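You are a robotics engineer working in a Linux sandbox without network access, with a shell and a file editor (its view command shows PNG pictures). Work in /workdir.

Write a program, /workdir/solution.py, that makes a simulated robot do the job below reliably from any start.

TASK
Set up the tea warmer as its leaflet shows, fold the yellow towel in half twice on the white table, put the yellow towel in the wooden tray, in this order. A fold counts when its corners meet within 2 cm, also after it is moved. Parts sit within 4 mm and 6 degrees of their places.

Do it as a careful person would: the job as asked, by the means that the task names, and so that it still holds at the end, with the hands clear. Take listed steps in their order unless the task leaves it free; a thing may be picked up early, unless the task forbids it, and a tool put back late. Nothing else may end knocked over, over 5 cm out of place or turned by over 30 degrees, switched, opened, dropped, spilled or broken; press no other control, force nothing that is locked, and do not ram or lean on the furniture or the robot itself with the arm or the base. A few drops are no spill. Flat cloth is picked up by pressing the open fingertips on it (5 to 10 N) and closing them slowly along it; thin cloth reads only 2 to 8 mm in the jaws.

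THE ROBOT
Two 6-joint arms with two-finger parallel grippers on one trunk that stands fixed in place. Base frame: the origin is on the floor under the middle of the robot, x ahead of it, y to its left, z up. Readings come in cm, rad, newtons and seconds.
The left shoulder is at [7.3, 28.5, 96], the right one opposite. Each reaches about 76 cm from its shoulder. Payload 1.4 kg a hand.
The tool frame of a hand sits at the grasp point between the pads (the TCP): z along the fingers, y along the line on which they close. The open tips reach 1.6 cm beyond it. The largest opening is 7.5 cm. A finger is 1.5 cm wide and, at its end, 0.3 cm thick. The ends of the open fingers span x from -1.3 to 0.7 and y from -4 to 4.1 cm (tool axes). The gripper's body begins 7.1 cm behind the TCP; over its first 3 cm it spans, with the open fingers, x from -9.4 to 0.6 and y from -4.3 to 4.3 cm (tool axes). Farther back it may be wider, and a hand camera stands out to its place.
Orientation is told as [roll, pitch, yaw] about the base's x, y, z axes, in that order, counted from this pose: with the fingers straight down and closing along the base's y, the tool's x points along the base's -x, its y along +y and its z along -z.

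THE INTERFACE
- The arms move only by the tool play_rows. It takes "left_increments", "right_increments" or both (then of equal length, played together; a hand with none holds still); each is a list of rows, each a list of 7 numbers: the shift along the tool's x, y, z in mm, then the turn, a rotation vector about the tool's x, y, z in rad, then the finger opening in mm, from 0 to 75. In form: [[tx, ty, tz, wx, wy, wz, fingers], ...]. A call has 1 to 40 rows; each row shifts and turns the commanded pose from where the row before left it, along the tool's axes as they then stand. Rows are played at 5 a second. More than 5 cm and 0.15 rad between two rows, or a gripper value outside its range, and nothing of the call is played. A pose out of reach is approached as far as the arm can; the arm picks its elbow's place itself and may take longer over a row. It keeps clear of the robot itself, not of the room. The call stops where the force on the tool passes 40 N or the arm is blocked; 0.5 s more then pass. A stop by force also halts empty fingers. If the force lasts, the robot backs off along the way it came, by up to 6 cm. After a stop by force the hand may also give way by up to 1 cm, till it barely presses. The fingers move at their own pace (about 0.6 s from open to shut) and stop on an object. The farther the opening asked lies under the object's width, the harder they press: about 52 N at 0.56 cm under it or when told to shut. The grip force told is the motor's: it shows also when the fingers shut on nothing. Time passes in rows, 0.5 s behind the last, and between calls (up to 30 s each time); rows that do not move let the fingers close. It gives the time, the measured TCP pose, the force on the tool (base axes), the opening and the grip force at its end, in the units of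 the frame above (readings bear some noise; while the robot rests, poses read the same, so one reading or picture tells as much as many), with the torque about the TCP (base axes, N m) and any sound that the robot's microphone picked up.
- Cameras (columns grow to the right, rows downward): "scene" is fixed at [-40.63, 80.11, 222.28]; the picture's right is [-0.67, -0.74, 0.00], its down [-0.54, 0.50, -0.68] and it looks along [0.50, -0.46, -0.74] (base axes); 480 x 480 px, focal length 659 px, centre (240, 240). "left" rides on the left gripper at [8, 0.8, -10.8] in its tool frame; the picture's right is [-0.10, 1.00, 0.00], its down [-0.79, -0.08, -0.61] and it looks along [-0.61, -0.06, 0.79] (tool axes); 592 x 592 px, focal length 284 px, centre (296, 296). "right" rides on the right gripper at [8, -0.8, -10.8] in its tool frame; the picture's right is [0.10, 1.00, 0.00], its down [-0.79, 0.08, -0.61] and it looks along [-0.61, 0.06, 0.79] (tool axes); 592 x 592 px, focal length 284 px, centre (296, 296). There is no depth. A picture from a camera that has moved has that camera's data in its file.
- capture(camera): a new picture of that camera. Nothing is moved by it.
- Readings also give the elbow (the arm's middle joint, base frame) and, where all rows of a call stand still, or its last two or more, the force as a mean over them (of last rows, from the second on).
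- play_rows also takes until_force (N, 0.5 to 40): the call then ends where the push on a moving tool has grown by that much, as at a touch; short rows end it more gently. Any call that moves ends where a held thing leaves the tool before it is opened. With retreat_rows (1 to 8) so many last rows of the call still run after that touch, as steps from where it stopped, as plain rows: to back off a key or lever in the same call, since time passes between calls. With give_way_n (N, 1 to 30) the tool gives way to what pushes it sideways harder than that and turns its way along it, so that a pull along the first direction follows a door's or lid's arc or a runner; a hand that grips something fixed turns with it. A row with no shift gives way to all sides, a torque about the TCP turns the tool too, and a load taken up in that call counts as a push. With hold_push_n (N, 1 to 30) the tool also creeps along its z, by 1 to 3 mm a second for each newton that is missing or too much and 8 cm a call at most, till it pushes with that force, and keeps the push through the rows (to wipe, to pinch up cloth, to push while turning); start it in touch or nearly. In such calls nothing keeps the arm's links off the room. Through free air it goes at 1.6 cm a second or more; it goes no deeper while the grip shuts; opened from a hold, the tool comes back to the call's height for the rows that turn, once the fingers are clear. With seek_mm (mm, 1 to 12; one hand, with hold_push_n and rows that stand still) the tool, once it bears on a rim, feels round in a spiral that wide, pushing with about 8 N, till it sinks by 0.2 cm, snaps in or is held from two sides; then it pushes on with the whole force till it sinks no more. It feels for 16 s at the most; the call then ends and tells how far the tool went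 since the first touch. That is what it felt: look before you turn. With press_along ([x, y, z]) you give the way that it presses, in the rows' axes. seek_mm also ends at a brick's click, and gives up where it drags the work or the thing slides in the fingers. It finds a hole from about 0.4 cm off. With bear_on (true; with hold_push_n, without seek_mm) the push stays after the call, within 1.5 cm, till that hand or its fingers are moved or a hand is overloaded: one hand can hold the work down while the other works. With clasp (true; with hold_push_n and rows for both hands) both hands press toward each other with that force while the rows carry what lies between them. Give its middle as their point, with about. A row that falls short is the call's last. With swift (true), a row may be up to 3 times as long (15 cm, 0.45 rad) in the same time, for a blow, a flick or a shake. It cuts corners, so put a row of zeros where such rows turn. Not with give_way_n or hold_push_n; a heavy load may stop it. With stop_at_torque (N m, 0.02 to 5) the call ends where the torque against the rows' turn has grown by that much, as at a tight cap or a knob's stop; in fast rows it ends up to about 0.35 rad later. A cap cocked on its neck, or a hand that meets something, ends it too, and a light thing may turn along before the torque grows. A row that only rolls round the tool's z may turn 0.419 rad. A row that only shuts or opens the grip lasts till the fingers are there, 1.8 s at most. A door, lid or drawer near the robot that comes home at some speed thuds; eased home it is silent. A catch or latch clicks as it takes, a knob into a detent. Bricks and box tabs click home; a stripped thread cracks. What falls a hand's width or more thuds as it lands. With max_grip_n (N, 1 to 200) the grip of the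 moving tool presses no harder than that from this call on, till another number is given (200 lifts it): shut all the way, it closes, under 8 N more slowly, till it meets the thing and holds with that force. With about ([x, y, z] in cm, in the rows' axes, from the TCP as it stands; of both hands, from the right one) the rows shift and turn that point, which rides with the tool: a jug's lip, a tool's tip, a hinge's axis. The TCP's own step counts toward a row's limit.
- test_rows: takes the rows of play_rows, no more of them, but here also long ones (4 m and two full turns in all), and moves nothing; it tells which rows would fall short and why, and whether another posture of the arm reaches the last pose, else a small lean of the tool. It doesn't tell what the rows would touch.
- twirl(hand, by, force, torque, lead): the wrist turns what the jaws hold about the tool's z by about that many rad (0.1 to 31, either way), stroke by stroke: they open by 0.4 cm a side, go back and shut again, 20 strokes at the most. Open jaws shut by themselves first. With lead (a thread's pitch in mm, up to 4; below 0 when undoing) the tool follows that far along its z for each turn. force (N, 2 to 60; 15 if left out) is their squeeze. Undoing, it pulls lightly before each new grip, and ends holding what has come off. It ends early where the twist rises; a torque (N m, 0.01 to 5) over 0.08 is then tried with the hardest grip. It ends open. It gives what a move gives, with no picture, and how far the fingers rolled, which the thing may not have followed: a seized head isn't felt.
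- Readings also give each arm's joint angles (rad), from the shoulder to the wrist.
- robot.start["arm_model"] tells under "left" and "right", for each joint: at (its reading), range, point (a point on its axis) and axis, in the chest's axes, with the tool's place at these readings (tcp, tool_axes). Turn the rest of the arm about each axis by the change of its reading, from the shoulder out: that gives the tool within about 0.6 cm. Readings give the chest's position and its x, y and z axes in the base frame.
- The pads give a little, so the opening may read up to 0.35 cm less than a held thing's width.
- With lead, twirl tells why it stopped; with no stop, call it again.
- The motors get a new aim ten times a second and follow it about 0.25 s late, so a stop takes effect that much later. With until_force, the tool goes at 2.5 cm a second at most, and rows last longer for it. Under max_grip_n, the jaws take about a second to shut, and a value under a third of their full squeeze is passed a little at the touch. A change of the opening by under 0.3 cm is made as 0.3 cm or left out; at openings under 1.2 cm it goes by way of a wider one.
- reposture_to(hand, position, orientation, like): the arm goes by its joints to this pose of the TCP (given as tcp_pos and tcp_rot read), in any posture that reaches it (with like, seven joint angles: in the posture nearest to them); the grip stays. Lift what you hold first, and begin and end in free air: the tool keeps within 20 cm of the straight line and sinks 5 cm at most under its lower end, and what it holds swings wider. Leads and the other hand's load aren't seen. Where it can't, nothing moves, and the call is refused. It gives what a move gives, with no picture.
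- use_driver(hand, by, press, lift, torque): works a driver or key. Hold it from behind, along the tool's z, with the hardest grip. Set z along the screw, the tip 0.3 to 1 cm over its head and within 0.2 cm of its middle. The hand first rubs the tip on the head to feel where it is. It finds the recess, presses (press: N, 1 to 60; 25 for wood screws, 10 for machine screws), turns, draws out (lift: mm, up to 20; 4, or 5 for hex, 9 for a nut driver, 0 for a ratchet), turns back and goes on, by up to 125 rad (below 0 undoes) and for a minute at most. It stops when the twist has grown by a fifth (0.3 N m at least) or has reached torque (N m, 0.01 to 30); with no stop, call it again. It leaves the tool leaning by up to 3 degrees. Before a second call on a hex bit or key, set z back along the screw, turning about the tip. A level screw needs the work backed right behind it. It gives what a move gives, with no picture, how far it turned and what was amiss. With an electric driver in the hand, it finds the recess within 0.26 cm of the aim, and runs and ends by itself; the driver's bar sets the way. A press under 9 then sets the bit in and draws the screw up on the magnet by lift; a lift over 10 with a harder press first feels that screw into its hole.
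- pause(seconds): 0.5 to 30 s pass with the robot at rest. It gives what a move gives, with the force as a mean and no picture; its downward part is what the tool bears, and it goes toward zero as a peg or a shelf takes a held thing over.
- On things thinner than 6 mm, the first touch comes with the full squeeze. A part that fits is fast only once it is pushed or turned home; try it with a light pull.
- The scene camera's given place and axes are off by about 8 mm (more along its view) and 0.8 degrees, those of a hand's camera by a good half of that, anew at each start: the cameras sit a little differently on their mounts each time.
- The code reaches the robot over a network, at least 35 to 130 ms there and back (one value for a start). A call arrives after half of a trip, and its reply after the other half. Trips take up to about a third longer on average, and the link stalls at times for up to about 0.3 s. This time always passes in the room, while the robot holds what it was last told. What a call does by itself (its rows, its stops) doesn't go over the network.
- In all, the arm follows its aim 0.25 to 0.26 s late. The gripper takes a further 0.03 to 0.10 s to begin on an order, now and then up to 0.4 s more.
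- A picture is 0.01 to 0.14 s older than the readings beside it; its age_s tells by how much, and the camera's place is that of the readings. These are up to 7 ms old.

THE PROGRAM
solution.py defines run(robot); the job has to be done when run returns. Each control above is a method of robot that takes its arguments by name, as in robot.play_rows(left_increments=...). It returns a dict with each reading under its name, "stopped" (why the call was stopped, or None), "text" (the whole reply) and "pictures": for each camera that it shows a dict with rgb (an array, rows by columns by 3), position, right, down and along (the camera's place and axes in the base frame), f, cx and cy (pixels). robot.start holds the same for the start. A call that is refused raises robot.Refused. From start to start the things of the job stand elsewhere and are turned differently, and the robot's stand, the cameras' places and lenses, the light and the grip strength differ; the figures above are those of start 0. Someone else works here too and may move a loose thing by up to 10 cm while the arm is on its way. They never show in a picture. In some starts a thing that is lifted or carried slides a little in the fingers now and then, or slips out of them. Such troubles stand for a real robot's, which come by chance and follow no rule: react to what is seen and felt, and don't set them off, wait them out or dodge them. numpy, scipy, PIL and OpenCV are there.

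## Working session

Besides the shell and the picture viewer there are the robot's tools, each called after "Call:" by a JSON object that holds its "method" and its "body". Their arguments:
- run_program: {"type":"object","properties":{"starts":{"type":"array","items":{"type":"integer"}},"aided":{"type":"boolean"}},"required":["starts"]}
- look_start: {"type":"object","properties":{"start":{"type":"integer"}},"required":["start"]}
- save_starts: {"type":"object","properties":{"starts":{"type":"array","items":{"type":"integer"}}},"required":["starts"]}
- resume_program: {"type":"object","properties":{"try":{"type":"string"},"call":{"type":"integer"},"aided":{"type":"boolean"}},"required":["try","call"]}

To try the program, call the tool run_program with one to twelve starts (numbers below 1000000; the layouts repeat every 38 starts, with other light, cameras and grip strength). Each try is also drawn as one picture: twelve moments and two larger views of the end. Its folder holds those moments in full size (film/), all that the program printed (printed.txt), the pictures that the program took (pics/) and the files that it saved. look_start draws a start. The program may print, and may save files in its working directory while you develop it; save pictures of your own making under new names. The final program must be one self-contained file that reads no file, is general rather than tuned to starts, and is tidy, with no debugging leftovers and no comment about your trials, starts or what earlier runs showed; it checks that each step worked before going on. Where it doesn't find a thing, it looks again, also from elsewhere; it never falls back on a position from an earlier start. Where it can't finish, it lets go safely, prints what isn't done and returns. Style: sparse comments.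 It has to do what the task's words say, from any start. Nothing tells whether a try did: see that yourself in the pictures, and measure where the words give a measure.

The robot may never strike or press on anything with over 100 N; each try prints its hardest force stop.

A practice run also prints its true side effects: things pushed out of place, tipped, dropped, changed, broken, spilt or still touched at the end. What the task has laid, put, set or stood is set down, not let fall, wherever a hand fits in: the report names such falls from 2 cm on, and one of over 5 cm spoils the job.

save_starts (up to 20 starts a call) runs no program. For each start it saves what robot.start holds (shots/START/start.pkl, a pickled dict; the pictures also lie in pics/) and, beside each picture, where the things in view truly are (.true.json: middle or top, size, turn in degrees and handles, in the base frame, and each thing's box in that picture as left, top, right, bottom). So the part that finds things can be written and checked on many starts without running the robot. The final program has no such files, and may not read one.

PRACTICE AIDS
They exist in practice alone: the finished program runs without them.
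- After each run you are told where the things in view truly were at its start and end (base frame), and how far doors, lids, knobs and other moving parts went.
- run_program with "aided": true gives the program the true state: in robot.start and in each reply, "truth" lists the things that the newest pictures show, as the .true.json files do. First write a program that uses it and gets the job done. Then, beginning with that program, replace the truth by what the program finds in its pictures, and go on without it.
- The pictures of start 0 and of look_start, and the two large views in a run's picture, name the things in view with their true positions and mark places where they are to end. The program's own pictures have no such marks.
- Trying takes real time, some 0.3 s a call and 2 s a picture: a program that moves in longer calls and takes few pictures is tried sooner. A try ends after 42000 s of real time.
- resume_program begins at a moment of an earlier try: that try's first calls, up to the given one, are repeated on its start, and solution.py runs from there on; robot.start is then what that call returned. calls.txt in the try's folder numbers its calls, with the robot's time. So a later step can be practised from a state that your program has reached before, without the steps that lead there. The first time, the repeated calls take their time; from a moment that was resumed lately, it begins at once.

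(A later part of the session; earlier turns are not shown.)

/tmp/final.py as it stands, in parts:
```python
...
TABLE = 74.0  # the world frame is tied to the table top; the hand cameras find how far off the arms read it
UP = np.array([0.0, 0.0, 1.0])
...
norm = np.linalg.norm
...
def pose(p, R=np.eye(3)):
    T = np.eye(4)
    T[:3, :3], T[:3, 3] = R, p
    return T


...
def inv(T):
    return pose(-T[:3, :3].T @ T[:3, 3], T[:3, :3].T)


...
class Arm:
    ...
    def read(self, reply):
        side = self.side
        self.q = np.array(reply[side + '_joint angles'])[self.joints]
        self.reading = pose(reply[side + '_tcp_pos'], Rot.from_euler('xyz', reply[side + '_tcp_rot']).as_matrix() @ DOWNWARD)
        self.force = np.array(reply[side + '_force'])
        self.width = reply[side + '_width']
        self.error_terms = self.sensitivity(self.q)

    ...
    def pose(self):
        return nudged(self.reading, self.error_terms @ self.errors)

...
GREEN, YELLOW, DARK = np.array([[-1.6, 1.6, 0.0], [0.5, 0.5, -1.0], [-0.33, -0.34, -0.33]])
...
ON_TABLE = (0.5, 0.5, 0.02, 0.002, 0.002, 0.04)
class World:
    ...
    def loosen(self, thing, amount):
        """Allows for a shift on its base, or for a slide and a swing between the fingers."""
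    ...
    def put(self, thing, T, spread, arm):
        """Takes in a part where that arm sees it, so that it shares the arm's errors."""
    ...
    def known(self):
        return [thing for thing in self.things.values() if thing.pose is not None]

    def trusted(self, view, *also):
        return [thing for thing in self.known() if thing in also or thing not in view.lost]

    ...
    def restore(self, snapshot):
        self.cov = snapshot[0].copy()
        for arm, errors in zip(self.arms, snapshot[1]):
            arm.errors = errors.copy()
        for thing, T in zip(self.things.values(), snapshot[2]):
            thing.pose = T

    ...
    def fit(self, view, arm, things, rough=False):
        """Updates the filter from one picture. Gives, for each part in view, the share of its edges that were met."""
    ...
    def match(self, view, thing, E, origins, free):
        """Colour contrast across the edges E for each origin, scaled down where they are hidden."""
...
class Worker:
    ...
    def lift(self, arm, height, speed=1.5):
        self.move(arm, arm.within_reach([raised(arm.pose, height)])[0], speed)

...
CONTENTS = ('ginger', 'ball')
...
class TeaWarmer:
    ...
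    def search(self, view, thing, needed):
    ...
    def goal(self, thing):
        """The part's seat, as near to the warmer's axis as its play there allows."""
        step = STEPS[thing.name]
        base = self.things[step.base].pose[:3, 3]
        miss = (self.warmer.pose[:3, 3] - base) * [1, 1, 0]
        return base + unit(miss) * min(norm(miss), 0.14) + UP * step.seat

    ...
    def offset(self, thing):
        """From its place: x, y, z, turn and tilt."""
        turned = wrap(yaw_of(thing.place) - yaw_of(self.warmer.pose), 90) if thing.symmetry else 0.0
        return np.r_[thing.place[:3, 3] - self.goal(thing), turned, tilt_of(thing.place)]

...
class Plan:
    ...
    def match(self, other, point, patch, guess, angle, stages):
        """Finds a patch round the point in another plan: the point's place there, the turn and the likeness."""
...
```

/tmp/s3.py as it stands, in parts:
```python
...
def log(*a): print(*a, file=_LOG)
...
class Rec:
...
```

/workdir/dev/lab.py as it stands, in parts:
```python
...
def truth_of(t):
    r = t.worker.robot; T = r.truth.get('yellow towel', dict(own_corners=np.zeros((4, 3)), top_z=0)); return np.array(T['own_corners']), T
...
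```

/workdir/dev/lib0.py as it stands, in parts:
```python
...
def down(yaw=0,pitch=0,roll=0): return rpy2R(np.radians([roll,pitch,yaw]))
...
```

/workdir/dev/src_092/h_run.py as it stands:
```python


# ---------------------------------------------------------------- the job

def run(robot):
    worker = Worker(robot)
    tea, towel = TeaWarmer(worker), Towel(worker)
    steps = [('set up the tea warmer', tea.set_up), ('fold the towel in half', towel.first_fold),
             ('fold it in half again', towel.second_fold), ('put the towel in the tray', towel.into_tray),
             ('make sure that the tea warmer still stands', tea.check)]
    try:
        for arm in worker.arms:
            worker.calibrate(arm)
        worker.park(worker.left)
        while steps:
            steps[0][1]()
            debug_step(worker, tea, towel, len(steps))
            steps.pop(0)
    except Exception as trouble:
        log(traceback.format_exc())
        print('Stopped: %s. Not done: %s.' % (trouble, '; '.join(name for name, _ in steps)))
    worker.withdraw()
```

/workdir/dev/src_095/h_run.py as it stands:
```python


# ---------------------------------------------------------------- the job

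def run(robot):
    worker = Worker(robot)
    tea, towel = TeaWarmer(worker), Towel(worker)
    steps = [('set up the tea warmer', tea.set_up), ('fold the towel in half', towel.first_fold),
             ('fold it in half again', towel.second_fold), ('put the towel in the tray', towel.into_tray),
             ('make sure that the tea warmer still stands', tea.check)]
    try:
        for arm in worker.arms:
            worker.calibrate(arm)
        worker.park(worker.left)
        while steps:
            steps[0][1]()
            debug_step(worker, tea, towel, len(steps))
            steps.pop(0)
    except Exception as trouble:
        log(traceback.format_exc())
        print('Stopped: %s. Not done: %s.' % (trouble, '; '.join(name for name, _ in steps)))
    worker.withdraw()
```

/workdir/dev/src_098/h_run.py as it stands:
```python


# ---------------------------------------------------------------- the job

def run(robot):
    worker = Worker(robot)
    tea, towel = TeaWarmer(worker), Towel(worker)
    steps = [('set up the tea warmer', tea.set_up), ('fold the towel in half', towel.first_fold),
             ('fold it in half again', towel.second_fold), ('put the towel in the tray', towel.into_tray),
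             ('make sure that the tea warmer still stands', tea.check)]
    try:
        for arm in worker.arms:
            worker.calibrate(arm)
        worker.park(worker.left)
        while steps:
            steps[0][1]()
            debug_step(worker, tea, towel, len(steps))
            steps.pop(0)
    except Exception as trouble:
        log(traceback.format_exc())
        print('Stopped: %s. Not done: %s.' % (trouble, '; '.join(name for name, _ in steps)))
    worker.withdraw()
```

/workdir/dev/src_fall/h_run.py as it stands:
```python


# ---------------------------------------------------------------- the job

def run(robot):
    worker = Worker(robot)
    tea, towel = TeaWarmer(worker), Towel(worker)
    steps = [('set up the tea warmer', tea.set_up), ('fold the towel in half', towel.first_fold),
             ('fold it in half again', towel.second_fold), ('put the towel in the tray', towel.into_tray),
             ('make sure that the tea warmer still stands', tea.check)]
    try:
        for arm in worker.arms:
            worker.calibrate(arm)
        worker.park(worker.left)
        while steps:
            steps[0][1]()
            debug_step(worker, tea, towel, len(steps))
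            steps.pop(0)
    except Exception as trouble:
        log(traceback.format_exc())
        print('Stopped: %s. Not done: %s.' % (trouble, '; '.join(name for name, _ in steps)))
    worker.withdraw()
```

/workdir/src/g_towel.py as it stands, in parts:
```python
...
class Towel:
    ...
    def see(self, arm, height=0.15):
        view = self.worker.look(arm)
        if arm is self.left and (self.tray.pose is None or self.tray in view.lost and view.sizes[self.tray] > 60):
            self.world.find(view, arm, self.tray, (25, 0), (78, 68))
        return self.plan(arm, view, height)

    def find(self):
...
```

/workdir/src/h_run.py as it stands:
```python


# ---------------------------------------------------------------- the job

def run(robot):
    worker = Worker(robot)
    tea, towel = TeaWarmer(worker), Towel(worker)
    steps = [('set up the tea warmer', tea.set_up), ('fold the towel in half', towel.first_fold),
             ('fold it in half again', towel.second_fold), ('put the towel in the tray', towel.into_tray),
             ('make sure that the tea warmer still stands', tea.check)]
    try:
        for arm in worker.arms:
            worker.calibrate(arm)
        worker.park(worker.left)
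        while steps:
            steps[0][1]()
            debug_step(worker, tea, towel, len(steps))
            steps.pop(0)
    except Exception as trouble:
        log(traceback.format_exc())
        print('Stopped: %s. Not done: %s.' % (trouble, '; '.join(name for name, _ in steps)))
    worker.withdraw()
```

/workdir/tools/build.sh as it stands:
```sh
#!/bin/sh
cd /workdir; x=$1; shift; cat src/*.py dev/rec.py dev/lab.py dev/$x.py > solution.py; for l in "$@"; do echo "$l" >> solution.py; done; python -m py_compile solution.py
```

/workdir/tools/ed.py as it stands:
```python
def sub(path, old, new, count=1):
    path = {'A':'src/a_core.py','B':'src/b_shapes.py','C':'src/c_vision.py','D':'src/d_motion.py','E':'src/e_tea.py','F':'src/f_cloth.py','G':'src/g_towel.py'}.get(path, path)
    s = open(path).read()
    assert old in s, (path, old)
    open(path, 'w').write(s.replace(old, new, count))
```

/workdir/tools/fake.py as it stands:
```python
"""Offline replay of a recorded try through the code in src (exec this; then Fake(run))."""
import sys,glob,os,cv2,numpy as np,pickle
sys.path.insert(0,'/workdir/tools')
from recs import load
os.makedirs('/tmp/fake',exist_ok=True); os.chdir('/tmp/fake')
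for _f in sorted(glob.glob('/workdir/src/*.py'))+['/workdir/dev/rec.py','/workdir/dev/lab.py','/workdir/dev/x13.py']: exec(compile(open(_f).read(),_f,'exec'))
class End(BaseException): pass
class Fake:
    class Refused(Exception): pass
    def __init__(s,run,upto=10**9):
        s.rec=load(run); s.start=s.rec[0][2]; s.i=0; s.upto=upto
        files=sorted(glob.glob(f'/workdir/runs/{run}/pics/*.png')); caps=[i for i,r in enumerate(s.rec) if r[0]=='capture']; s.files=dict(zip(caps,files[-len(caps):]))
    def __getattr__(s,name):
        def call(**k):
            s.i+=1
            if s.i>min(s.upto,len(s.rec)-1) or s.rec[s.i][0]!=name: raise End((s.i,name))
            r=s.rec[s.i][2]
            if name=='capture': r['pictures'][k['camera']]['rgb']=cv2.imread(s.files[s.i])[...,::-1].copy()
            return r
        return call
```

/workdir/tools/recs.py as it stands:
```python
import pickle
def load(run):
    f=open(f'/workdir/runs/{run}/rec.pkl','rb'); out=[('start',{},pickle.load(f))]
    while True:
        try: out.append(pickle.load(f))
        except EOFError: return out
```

```bash
cd /workdir; python - <<'EOF'
import sys; sys.path.insert(0,'tools')
from ed import sub
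sub('G',"""        seen = self.see(self.left, 0.4).corner(C, 2, 6.0)
        log('RESULT far corner', C[2] - truth_of(self)[0][2, :2], seen is not None and seen - truth_of(self)[0][2, :2])
        corner = C[2] if seen is None else seen
""","""        corner = self.far_corner(C, forward, across)
""")
sub('G',"""    def overhang(self, forward):""","""    def far_corner(self, C, forward, across):
        \"\"\"The far corner of the end that stays down. The held flap may hide it, so it has to agree with the near one.\"\"\"
        plan, axes = self.see(self.left, 0.4), np.array([forward, across])
        near, far = (plan.corner(C, i, 6.0) for i in (1, 2))
        expected = C[2] + ((-1.8, 0.6) @ axes if near is None else near - C[1] + (-1.15, 0.45) @ axes)
        miss = axes @ (far - expected) if far is not None else np.zeros(2)
        log('RESULT far corner', miss, expected + (miss * (abs(miss) < (1.5, 0.8))) @ axes - truth_of(self)[0][2, :2])
        return expected + (miss * (abs(miss) < (1.5, 0.8))) @ axes

    def overhang(self, forward):""")
sub('D',"            met = world.fit(view, arm, world.trusted(view))\n","            met = world.fit(view, arm, world.trusted(view), rough=True)\n")
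EOF
for s in 126 120; do echo == $s; sed -n '/STATE state2/,$p' runs/102_start$s/dev.txt | grep "RESULT\|hang" | cut -c1-170; done
```

```text
== 126
   hang 370 [40.8 -0.9  0.4] [6.99]  [ -3.7 -10.5   0.8  -2.6 -10.3   0.1  -3.3 -10.6   0.2  -3.3 -10.4   0.5]
RESULT located [41.1 -0.7] -58.2 0.96
RESULT slid -60 # 373 0-3 [-0.3 -0.1  0.3] 1-2 [0.7 0.3] flap [-0.5 -0.1] max 1.3 top 2.6
   hang 379 [41.3 -1.6  0.5] [6.98]  [-9.  -6.7  0.8 -8.  -7.1  0.1 -8.6 -7.   0.2 -8.6 -6.9  0.5]
RESULT located [40.8 -1. ] -90.6 0.96
RESULT slid -34 # 382 0-3 [-0.4  0.1  0.3] 1-2 [ 0.7 -0.2] flap [-0.45  0.25] max 1.3 top 2.4
RESULT turned # 382 0-3 [-0.4  0.1  0.3] 1-2 [ 0.7 -0.2] flap [-0.45  0.25] max 1.3 top 2.4
RESULT touched 0.1 [ 0.01 -0.14 -0.24] [-1.8  0.4  2.6]
RESULT under [ 0.54 -2.06 -0.24] [-0.6  1.5  1. ]
RESULT taken 0.33
RESULT taken # 394 0-3 [-0.4  0.   0.3] 1-2 [ 0.7 -0.2] flap [-0.45  0.3 ] max 1.3 top 2.8
   hang 396 [43.6 30.9  5.8] [0.33]  [ -8.5 -11.6   1.6  -7.  -12.7   0.1  -7.8 -12.5   0.4  -7.8 -11.8   1.1]
RESULT on rim # 396 0-3 [-0.7  0.2  0.5] 1-2 [ 0.8 -0.2] flap [-0.75  0.9 ] max 2.4 top 6.5
   hang 398 [43.8 38.7  5. ] [0.33]  [ -8.3 -11.7   1.3  -6.7 -13.1   0.6  -7.5 -12.9   0.7  -7.6 -11.9   1. ]
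RESULT inside # 398 0-3 [-0.7  0.2  0.3] 1-2 [ 0.8 -0.2] flap [-0.85  1.2 ] max 2.2 top 5.6
   hang 400 [43.5 38.1  2. ] [0.33]  [ -8.1 -11.9   1.3  -6.4 -13.2   0.6  -7.2 -13.    0.8  -7.4 -12.1   1. ]
   hang 403 [43.2 42.9  9.2] [1.62]  [ -7.8 -16.8   1.3  -6.1 -18.    0.6  -6.9 -17.9   0.8  -7.1 -17.    1. ]
RESULT tail [3.  1.8 1.9 2.8] [1.3 0.6 0.8 1. ]
RESULT in tray 0.67 0.0
RESULT end # 405 0-3 [-0.7  0.2  0.3] 1-2 [ 0.8 -0.1] flap [-0.95  1.05] max 2.2 top 3.0
== 120
   hang 347 [42.5 -4.8  0.3] [6.95]  [ -3.7 -10.7   0.8  -2.7 -10.3   0.1  -3.7 -10.9   0.2  -2.9 -11.1   0.5]
RESULT located [41.9 -5.1] -53.7 0.95
RESULT slid -60 # 350 0-3 [-0.8  0.5  0.3] 1-2 [1.1 0.6] flap [-0.15 -0.25] max 1.3 top 2.0
   hang 356 [41.9 -4.8  0.4] [6.99]  [-9.  -6.8  0.8 -7.9 -7.1  0.1 -9.1 -7.   0.2 -8.6 -7.6  0.5]
RESULT located [41.6 -5.1] -89.5 0.95
RESULT slid -35 # 359 0-3 [-0.4  0.8  0.3] 1-2 [ 1.2 -0.1] flap [-0.3  -0.15] max 1.3 top 2.0
RESULT turned # 360 0-3 [-0.4  0.8  0.3] 1-2 [ 1.2 -0.1] flap [-0.3  -0.15] max 1.3 top 2.0
RESULT touched 0.1 [ 0.13 -0.08 -0.37] [0.  1.3 1.7]
RESULT under [ 0.78 -1.91 -0.36] [-0.6  3.   3.3]
RESULT taken 0.27
RESULT taken # 373 0-3 [-0.4  0.8  0.3] 1-2 [ 1.3 -0.1] flap [-0.25 -0.25] max 1.3 top 3.4
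   hang 375 [41.5 26.4  5.7] [0.27]  [ -7.6 -13.5   1.1  -6.4 -14.    0.1  -7.8 -13.8   0.3  -7.2 -14.1   0.4]
RESULT on rim # 375 0-3 [-0.4  0.6  0.7] 1-2 [ 1.4 -0.2] flap [-0.3  0.1] max 1.6 top 6.7
   hang 377 [41.2 34.1  5.1] [0.27]  [ -7.6 -13.    1.3  -6.3 -13.9   0.6  -7.7 -13.6   0.7  -7.2 -13.8   1. ]
RESULT inside # 377 0-3 [-0.4  0.8  0.3] 1-2 [ 1.4 -0.3] flap [-0.4   0.35] max 1.7 top 6.1
   hang 379 [41.2 33.4  1.9] [0.27]  [ -7.8 -12.9   1.4  -6.4 -13.7   0.6  -7.8 -13.5   0.7  -7.3 -13.7   1. ]
   hang 382 [41.  38.3  9.3] [1.56]  [ -7.5 -17.8   1.3  -6.1 -18.6   0.6  -7.6 -18.4   0.7  -7.1 -18.6   1. ]
RESULT tail [2.2 1.3 1.6 1.4] [1.3 0.6 0.7 1. ]
RESULT in tray 0.7 0.0
RESULT end # 384 0-3 [-0.4  0.8  0.3] 1-2 [ 1.5 -0.2] flap [-0.45  0.3 ] max 1.8 top 2.9
```

```bash
cd /workdir; cat > tools/drift.py <<'EOF'
"""drift.py RUN... : corner spread after turning and at the end"""
import sys,glob,re,numpy as np
np.set_printoptions(precision=2,suppress=True,linewidth=200)
rows=[]
def parse(l):
    m=re.search(r'0-3 \[(.*?)\] 1-2 \[(.*?)\] flap \[(.*?)\] max (\S+)',l); a,b,f=[np.array(m[i].split(),float) for i in (1,2,3)]
    return np.r_[a[:2],b[:2],f,float(m[4])]
for r in sys.argv[1:]:
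    for d in sorted(glob.glob(f'/workdir/runs/{r}_*')):
        L={k:l for l in open(d+'/dev.txt') for k in ('fold2','turned','end ','taken #') if l.startswith('RESULT '+k)}
        if 'end ' not in L: continue
        w=[l.split()[-1] for l in open(d+'/dev.txt') if re.match(r'RESULT taken [\d.]+$',l)][-1]
        a,b=parse(L['turned']),parse(L['end ']); rows.append(np.r_[a,b-a])
        print(d[14:].replace('_start','/'),'turned',a,'change',b-a,'end',b[-1],'w',w)
rows=np.array(rows); print('mean',rows.mean(0)); print('sd  ',rows.std(0))
EOF
python tools/drift.py 096 097 098 102; grep -n "^def result" -A8 dev/lab.py | cut -c1-400
```

```text
096/45 turned [-0.2 -0.1  0.6  0.1  0.4 -0.3  1. ] change [ 0.1 -0.6 -0.1 -0.2  0.2  0.   0.2] end 1.2 w 0.24
096/56 turned [-0.3  -0.3   0.7  -0.2   0.2  -0.15  0.9 ] change [ 0.3  -0.6   0.   -0.1   0.15 -0.15  0.3 ] end 1.2 w 0.26
096/57 turned [-0.5  0.2  0.9 -0.4  0.4 -0.5  1.4] change [ 0.2  -0.8   0.2  -0.1  -0.1   0.25 -0.2 ] end 1.2 w 0.25
096/58 turned [-0.9   0.9   0.7   0.6  -0.8  -0.15  1.7 ] change [ 0.3  -0.4   0.3  -0.7  -0.2   0.25  0.3 ] end 2.0 w 0.3
096/60 turned [-0.7   0.2   0.7   0.1  -0.3   0.05  1.3 ] change [ 0.4 -1.1  0.  -0.1  0.1 -0.3 -0.1] end 1.2 w 0.28
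096/62 turned [-0.2   0.1   0.5   0.   -0.05 -0.15  0.8 ] change [-0.3  0.6  0.3 -0.2 -0.2  0.4  0.5] end 1.3 w 0.23
096/65 turned [-0.6  -0.1   0.7  -0.2   0.45 -0.25  1.2 ] change [ 0.2  -0.6   0.1  -0.1   0.05  0.05 -0.1 ] end 1.1 w 0.28
096/66 turned [ 0.    0.1   0.5   0.1   0.35 -1.1   1.4 ] change [-0.2   0.4   0.1  -0.2  -0.05  0.3   0.  ] end 1.4 w 0.25
096/67 turned [-0.1   0.3   0.7  -0.2   0.2  -0.05  0.9 ] change [-0.3   0.3   0.1   0.   -0.2   0.35  0.3 ] end 1.2 w 0.19
096/68 turned [-0.6  0.5  0.6  0.1  0.3  0.   1. ] change [ 0.3 -0.8 -0.1 -0.2  0.   0.2 -0.2] end 0.8 w 0.28
096/71 turned [-0.7   0.    0.6   0.    0.05 -0.5   1.  ] change [ 0.6 -1.   0.  -0.2  0.2 -0.3  0.6] end 1.6 w 0.22
097/38 turned [ 0.    0.1   0.4   0.   -0.3  -0.25  0.9 ] change [ 0.1   0.1   0.1   0.    0.1   0.05 -0.1 ] end 0.8 w 0.24
097/42 turned [-0.5   0.    0.6  -0.2   0.25  0.3   0.9 ] change [ 0.3  -0.9   0.    0.   -0.05  0.05  0.1 ] end 1.0 w 0.28
097/44 turned [-0.3   0.1   0.6   0.3  -0.05 -0.7   1.2 ] change [ 0.1   0.1   0.2  -0.3  -0.05  0.2  -0.2 ] end 1.0 w 0.23
097/63 turned [-0.4   0.    0.8  -0.3  -0.   -0.25  0.9 ] change [ 0.1  -0.8   0.    0.    0.05  0.    0.1 ] end 1.0 w 0.29
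097/73 turned [-0.5   0.    0.6  -0.3  -0.15  0.05  1.2 ] change [ 0.5  -1.    0.2   0.    0.15 -0.3  -0.1 ] end 1.1 w 0.26
097/74 turned [-0.7   0.    0.7   0.1  -0.1  -0.35  1.1 ] change [ 0.3  -0.6   0.   -0.3  -0.05  0.25 -0.1 ] end 1.0 w 0.33
097/75 turned [-0.1  0.1  0.7 -0.1 -0.4  0.   1.1] change [ 0.2 -0.4  0.   0.   0.1  0.1 -0.2] end 0.9 w 0.25
097/84 turned [-0.2   0.1   0.7  -0.1  -0.45  0.1   1.2 ] change [ 0.5  -0.9   0.   -0.1   0.35 -0.2  -0.3 ] end 0.9 w 0.22
097/90 turned [-0.1  0.1  0.7  0.1 -0.6  0.2  1.2] change [ 0.1   0.2   0.   -0.2  -0.05  0.1   0.1 ] end 1.3 w 0.29
097/93 turned [-0.3   0.2   0.8  -0.2   0.05 -0.7   1.2 ] change [ 0.3  -0.5  -0.1   0.    0.2  -0.25  0.2 ] end 1.4 w 0.2
097/96 turned [-0.4  -0.1   0.8  -0.4   0.2   0.25  0.9 ] change [ 0.4  -0.8   0.3  -0.3   0.05  0.25  0.5 ] end 1.4 w 0.25
098/76 turned [ 0.    0.1   0.8   0.2  -0.1  -0.55  1.  ] change [ 0.1   0.    0.   -0.3   0.15  0.25 -0.2 ] end 0.8 w 0.24
098/77 turned [-0.2  0.1  0.8 -0.1 -0.3  0.1  1.1] change [0.1  0.2  0.   0.   0.05 0.1  0.  ] end 1.1 w 0.3
098/78 turned [-0.8  0.2  0.6 -0.2 -0.   0.1  1.2] change [ 0.1  -0.4   0.2  -0.1  -0.15  0.55  0.3 ] end 1.5 w 0.3
098/79 turned [-0.3 -0.2  0.3  0.6  0.4 -0.5  1.1] change [ 0.4  -0.7   0.1  -0.4   0.25 -0.05  0.3 ] end 1.4 w 0.24
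098/80 turned [-0.9  0.3  0.5  0.3 -0.2  0.2  1.2] change [ 0.4  -1.1   0.   -0.2   0.   -0.25 -0.1 ] end 1.1 w 0.3
098/81 turned [-0.1  -0.1   0.7   0.   -0.3  -0.45  1.1 ] change [0.   0.1  0.   0.   0.   0.05 0.  ] end 1.1 w 0.26
098/83 turned [-0.2 -0.4  0.6  0.2 -0.4 -0.4  1.3] change [ 0.4  -0.9   0.   -0.4   0.2  -0.05  0.  ] end 1.3 w 0.24
098/85 turned [-0.1   0.    0.6   0.1  -0.25  0.45  1.  ] change [ 0.3 -0.7 -0.1 -0.3  0.1 -0.1  0. ] end 1.0 w 0.3
098/86 turned [-0.2 -0.3  0.8  0.1  1.1 -0.6  1.8] change [ 0.2  -0.6  -0.1  -0.3   0.25  0.05  0.4 ] end 2.2 w 0.24
098/87 turned [-0.3  -0.2   0.8  -0.4   1.05 -0.1   1.6 ] change [ 0.   -0.6   0.   -0.1   0.    0.05  0.  ] end 1.6 w 0.29
098/88 turned [-0.2   0.3   0.6   0.2  -0.1  -0.25  1.  ] change [ 0.    0.    0.2  -0.3   0.    0.05  0.  ] end 1.0 w 0.24
098/89 turned [-0.2  -0.4   0.7  -0.1   0.05 -0.75  1.2 ] change [ 0.3  -0.7  -0.1   0.    0.2   0.05  0.3 ] end 1.5 w 0.25
102/102 turned [-0.2   0.4   0.9  -0.2  -0.65  0.    1.5 ] change [-0.1   0.1   0.1   0.   -0.1   0.25  0.2 ] end 1.7 w 0.26
102/105 turned [-0.5  -0.2   0.6   0.1  -0.05 -0.25  0.9 ] change [ 0.4  -0.7   0.1  -0.4   0.05  0.15  0.1 ] end 1.0 w 0.32
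102/108 turned [-0.5  0.1  0.5  0.3 -0.5 -0.2  1.3] change [ 0.8  -1.1   0.1  -0.3   0.45 -0.5   0.1 ] end 1.4 w 0.18
102/111 turned [-0.5   0.1   0.8  -0.3  -0.75  0.1   1.6 ] change [ 0.4  -1.    0.3  -0.2   0.15  0.1  -0.1 ] end 1.5 w 0.3
102/114 turned [-1.    0.    0.8   0.1  -0.8   0.25  1.8 ] change [ 0.4 -0.5  0.  -0.3  0.1  0.2 -0.2] end 1.6 w 0.32
102/117 turned [-0.8   0.2   0.8   0.1   0.4  -2.15  2.5 ] change [ 0.2  -0.4   0.   -0.1   0.5   0.25 -0.1 ] end 2.4 w 0.19
102/120 turned [-0.4   0.8   1.2  -0.1  -0.3  -0.15  1.3 ] change [ 0.    0.    0.3  -0.1  -0.15  0.45  0.5 ] end 1.8 w 0.27
102/126 turned [-0.4   0.1   0.7  -0.2  -0.45  0.25  1.3 ] change [-0.3  0.1  0.1  0.1 -0.5  0.8  0.9] end 2.2 w 0.33
102/132 turned [-0.2  -0.5   0.7  -0.4  -0.75  0.15  1.5 ] change [ 0.5  -0.9   0.   -0.1   0.55 -0.3  -0.1 ] end 1.4 w 0.2
mean [-0.38  0.07  0.68 -0.02 -0.08 -0.21  1.23  0.21 -0.46  0.07 -0.17  0.07  0.08  0.09]
sd   [0.26 0.27 0.15 0.24 0.43 0.44 0.32 0.24 0.46 0.12 0.16 0.19 0.25 0.26]
14:def result(t, tag):
15-    C, T = truth_of(t); d = lambda a, b: (C[a] - C[b]).round(1)
16-    log('RESULT', tag, '#', t.worker.robot.n, '0-3', d(0, 3), '1-2', d(1, 2)[:2], *(('flap', (C[0] + C[3] - C[1] - C[2])[:2].round(1) / 2, 'max', norm(C[:, None] - C, axis=2).max().round(1)) if tag != 'fold1' else ()), 'top', round(T['top_z'] - 74, 1))
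17-def quick_start(robot):
18-    """Calibrates the right arm on the loose parts and pretends that the stack stands."""
19-    w = Worker(robot); w.calibrate(w.left); w.calibrate(w.right); w.park(w.left); tea = TeaWarmer(w)
20-    for x, y, z, yaw, lean in SEARCH_POSES[:3] + [(42, -14, 98, 25, 20), (34, -8, 96, -15, 5)]:
21-        w.travel(w.right, aim((x, y, z), yaw, lean)); tea.look()
22-    w.park(w.right); pretend(w); return w
```

```bash
cd /workdir; grep -B14 -A8 "SLIPPED" runs/102_start123/dev.txt | cut -c1-200; python tools/pm.py 3 440 0,0,592,400 102_start123:83,85,87
```

```text
  #71 t89 r n1 [ 41.09 -52.37  81.2 ] [  3. -29.   2.] F [-0.9, -0.7, 2.3] w 3.12 0.0    0.6s
  #72 capture {'camera': 'right'} 0.6s
     met warme:0.95/78 grate:0.97/33 teapo:0.99/110 lid:1.00/32 infus:0.81/84  
   at grip [-0.19 -0.05 -0.13]
  #73 t90 r n3 [ 41.1  -52.46  81.32] [  3. -30.   2.] F [-0.6, 0.1, 2.6] w 1.14 58.1 {'max_grip_n': 200}   1.7s
   gripped 1.14
  #74 capture {'camera': 'right'} 0.6s
     met warme:0.96/77 grate:0.94/32 teapo:1.00/89 lid:1.00/34 infus:0.82/87  
  #75 t92 r n4 [ 40.25 -51.92  81.84] [  4. -28.   1.] F [0.4, 0.6, -2.7] w 1.14 58.3    1.8s
  #76 t93 r n3 [ 40.24 -52.17  82.7 ] [  4. -28.   1.] F [0.6, -0.7, -3.8] w 1.14 58.6    1.4s
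  #77 t94 r n2 [ 41.06 -52.45  83.35] [  2. -30.   2.] F [0.6, -0.4, -4.4] w 1.14 57.8    1.1s
  #78 capture {'camera': 'right'} 0.6s
     met warme:0.98/107 grate:0.93/42 teapo:1.00/90 lid:1.00/30 infus:0.79/90  
  #79 t97 r n14 [ 44.7  -37.68  91.61] [ -1. -33.  37.] F [-1.4, 0.8, -0.7] w 0.0 42.3  stopped in row 11 (right hand): the held thing left the tool; the commanded  3.0s
   SLIPPED teapot [ 1.11 -4.71  5.28 -6.84  4.1 ]
  #80 t99 r n5 [ 44.61 -37.73  98.2 ] [ -1. -32.  37.] F [0.0, 0.5, -0.8] w 0.0 42.1    1.5s
  #81 t102 r n12 [ 36.47 -35.96  99.06] [  2. -14.  -2.] F [-0.9, 0.3, 1.0] w 0.0 42.8    1.8s
   travel right [ 36. -36.  99.] 0 height 99.0 miss [-0.22  0.07 -0.29]
  #82 capture {'camera': 'right'} 0.5s
     wide infuser 0.18 0.18
     met warme:0.73/139 grate:0.80/95 lid:0.91/22 teali:1.00/5 ball:1.00/35 ginge:1.00/17 lost ['infuser']
     cand teapot [ 55.4 -41.   74. ] 0.59 0.32
   LOST infuser [ 48.23 -40.66] [ 48.23 -40.66]
```

View /workdir/view/m.png

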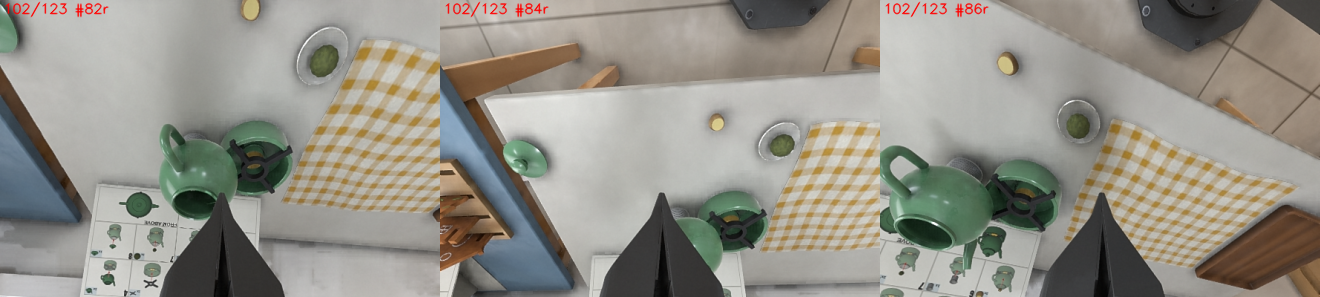

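```bash
cd /workdir; python - <<'EOF'
import sys; sys.path.insert(0,'tools')
from ed import sub
sub('D',"""                world.loosen(thing, 0.8)
                share = world.fit(view, arm, world.trusted(view, thing), True).get(thing, 0)
                log('     wide', thing.name, round(met[thing], 2), round(share, 2))
                if share > 0.65:
                    view.lost.remove(thing)
                    found = thing.pose
                world.restore(before)
                if thing not in view.lost:
                    thing.pose = found
""","""                world.loosen(thing, 0.8)
                share, found = world.fit(view, arm, world.trusted(view, thing), True).get(thing, 0), thing.pose
                log('     wide', thing.name, round(met[thing], 2), round(share, 2))
                world.restore(before)
                if share > 0.65 and (thing.holder is None or norm((found @ inv(thing.pose))[:3, 3]) < 1.2):
                    view.lost.remove(thing)
                    thing.pose = found
""")
sub('C',"""                E[outline & (behind == 'green'), 6:] = -GREEN
""","""                E[outline & (behind == 'green'), 6:] = -GREEN
            if thing.colour == 'olive':
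                E[outline & (behind == 'grey'), 6:] = YELLOW
""")
sub('C',"""ON_TABLE = (0.5, 0.5, 0.02, 0.002, 0.002, 0.04)
""","""ON_TABLE, PERCHED = (0.5, 0.5, 0.02, 0.002, 0.002, 0.04), (0.5, 0.5, 0.3, 0.05, 0.05, 0.04)
""")
sub('C',"""                self.put(thing, T, ON_TABLE, arm)
            share""","""                self.put(thing, T, ON_TABLE if T[2, 3] < TABLE + 0.5 else PERCHED, arm)
            share""")
sub('E',"""        found = self.world.find(view, self.arm, thing, (18, -78), (far, 14), TABLE + 0.3 * (thing.name == 'ball'), needed)
""","""        places = [((18, -78), (far, 14), TABLE + 0.3 * (thing.name == 'ball'))]
        places += [(p[:2] - 6, p[:2] + 6, p[2]) for p in self.perches.get(thing, ())]
        found = any(self.world.find(view, self.arm, thing, *place, needed) for place in places)
""")
sub('E',"self.placed, self.riders = [], {}","self.placed, self.riders, self.perches = [], {}, {}")
sub('E',"""                log('   SLIPPED', thing.name, self.offset(thing))
                fell_in = thing.name in CONTENTS and self.warmer.pose is not None and norm(self.offset(thing)[:2]) < 1.2
                self.arm.held, self.arm.thing, self.arm.load, thing.pose, thing.holder = None, None, 0.0, None, None
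                self.worker.lift(self.arm, 7)
                if not fell_in:
                    continue
                self.loose.remove(thing)
                self.placed.append(thing)
""","""                log('   SLIPPED', thing.name, self.offset(thing))
                if not self.fell_in(thing):
                    continue
""")
sub('E',"""    def place(self, thing):""","""    def fell_in(self, thing):
        \"\"\"After a slip: notes what the part may have landed on, and whether it has simply dropped into the pot.\"\"\"
        arm, last = self.arm, thing.place[:3, 3]
        arm.held, arm.thing, arm.load, thing.pose, thing.holder = None, None, 0.0, None, None
        seat = [] if self.warmer.pose is None else [self.goal(thing)]
        tops = [other.pose[:3, 3] + UP * other.height for other in self.world.known()]
        self.perches[thing] = [p for p in seat + tops if norm((p - last)[:2]) < 12]
        self.worker.lift(arm, 7)
        if thing.name not in CONTENTS or not any(norm((p - last)[:2]) < 1.2 for p in seat):
            return False
        self.loose.remove(thing)
        self.placed.append(thing)
        return True

    def place(self, thing):""")
EOF
cat > dev/x24.py <<'EOF'
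_run = run
def run(robot):
    _run(Rec(robot))
EOF
cat > /tmp/t123.py <<'EOF'
exec(open('/workdir/tools/fake.py').read()); exec(open('/workdir/src/h_run.py').read())
F=Fake(sys.argv[1],int(sys.argv[2]))
try: run(Rec(F))
except End as e: print('end',e)
EOF
python /tmp/t123.py 102_start123 100; sed -n '/SLIPPED/,$p' /tmp/fake/dev.txt | cut -c1-170 | head -40
```

```text
end (89, 'test_rows')
   SLIPPED teapot [ 1.11 -4.72  5.28 -6.81  4.11]
  #80 t99 r n5 [ 44.61 -37.73  98.2 ] [ -1. -32.  37.] F [0.0, 0.5, -0.8] w 0.0 42.1    0.0s
  #81 t102 r n12 [ 36.47 -35.96  99.06] [  2. -14.  -2.] F [-0.9, 0.3, 1.0] w 0.0 42.8    0.0s
   travel right [ 36. -36.  99.] 0 height 99.0 miss [-0.22  0.07 -0.29]
  #82 capture {'camera': 'right'} 0.0s
     wide infuser 0.18 0.21
     met warme:0.73/140 grate:0.79/95 lid:0.91/22 ball:1.00/35 ginge:1.00/17 lost ['infuser']
     cand teapot [ 55.4 -41.   74. ] 0.59 0.32
     cand teapot [ 47.62 -39.26  79.98] 0.56 0.85
   LOST infuser [ 48.23 -40.66] [ 48.23 -40.66]
  #83 t106 r n7 [ 28.36 -41.67  96.92] [  2.  -3. -12.] F [0.4, -0.4, 1.0] w 0.0 42.8    0.0s
   travel right [ 28. -42.  97.] -10 height 99.3 miss [ 0.08 -0.1  -0.04]
  #84 capture {'camera': 'right'} 0.0s
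     met warme:0.78/121 grate:0.78/69 lid:0.96/52 teali:1.00/5 ball:1.00/27 ginge:1.00/21  
  #85 t109 r n9 [ 29.97 -22.24  95.86] [ 2. -6. 13.] F [1.4, -0.2, 0.3] w 0.0 42.3    0.0s
   travel right [ 30. -22.  96.] 15 height 97.0 miss [-0.   -0.01  0.01]
  #86 capture {'camera': 'right'} 0.0s
     wide infuser 0.12 0.17
     met warme:0.79/133 grate:0.97/88 teali:1.00/8 ball:1.00/30 ginge:1.00/24 lost ['infuser']
     cand teapot [ 57.4 -45.8  74. ] 0.53 0.19
     cand teapot [ 59.8 -43.8  74. ] 0.52 0.31
     cand teapot [ 59.8 -37.4  74. ] 0.46 0.22
     cand teapot [ 48.02 -39.26  79.98] 0.82 0.87
   LOST infuser [ 48.26 -40.64] [ 48.26 -40.64]
  #87 t114 r n9 [ 44.6  -45.82  95.9 ] [  2. -23. -22.] F [-1.3, 0.8, -0.1] w 0.0 43.0    0.0s
   travel right [ 46.85 -38.27 100.01] 0 height 100.0 miss [2.71 7.7  3.82]
  #88 capture {'camera': 'right'} 0.0s
     met warme:0.78/59 grate:0.92/90 teapo:0.92/273 lid:1.00/17 teali:1.00/16  
   study teapot -154.2 [np.float64(24.0)]
   plan teapot 12.61 [25.77 44.83 30.  ] {np.int64(0): np.float64(1.0893494213053172), np.int64(1): np.float64(1.0907699014026415)}
```

```bash
cd /workdir; python - <<'EOF'
import sys; sys.path.insert(0,'tools')
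from ed import sub
sub('E',"""        if not seen:
            thing.pose = None
""","""        if not seen:
            thing.pose, self.perches[thing] = None, [self.goal(thing)]
""")
EOF
tools/build.sh x20
```

```text
(no output)
```

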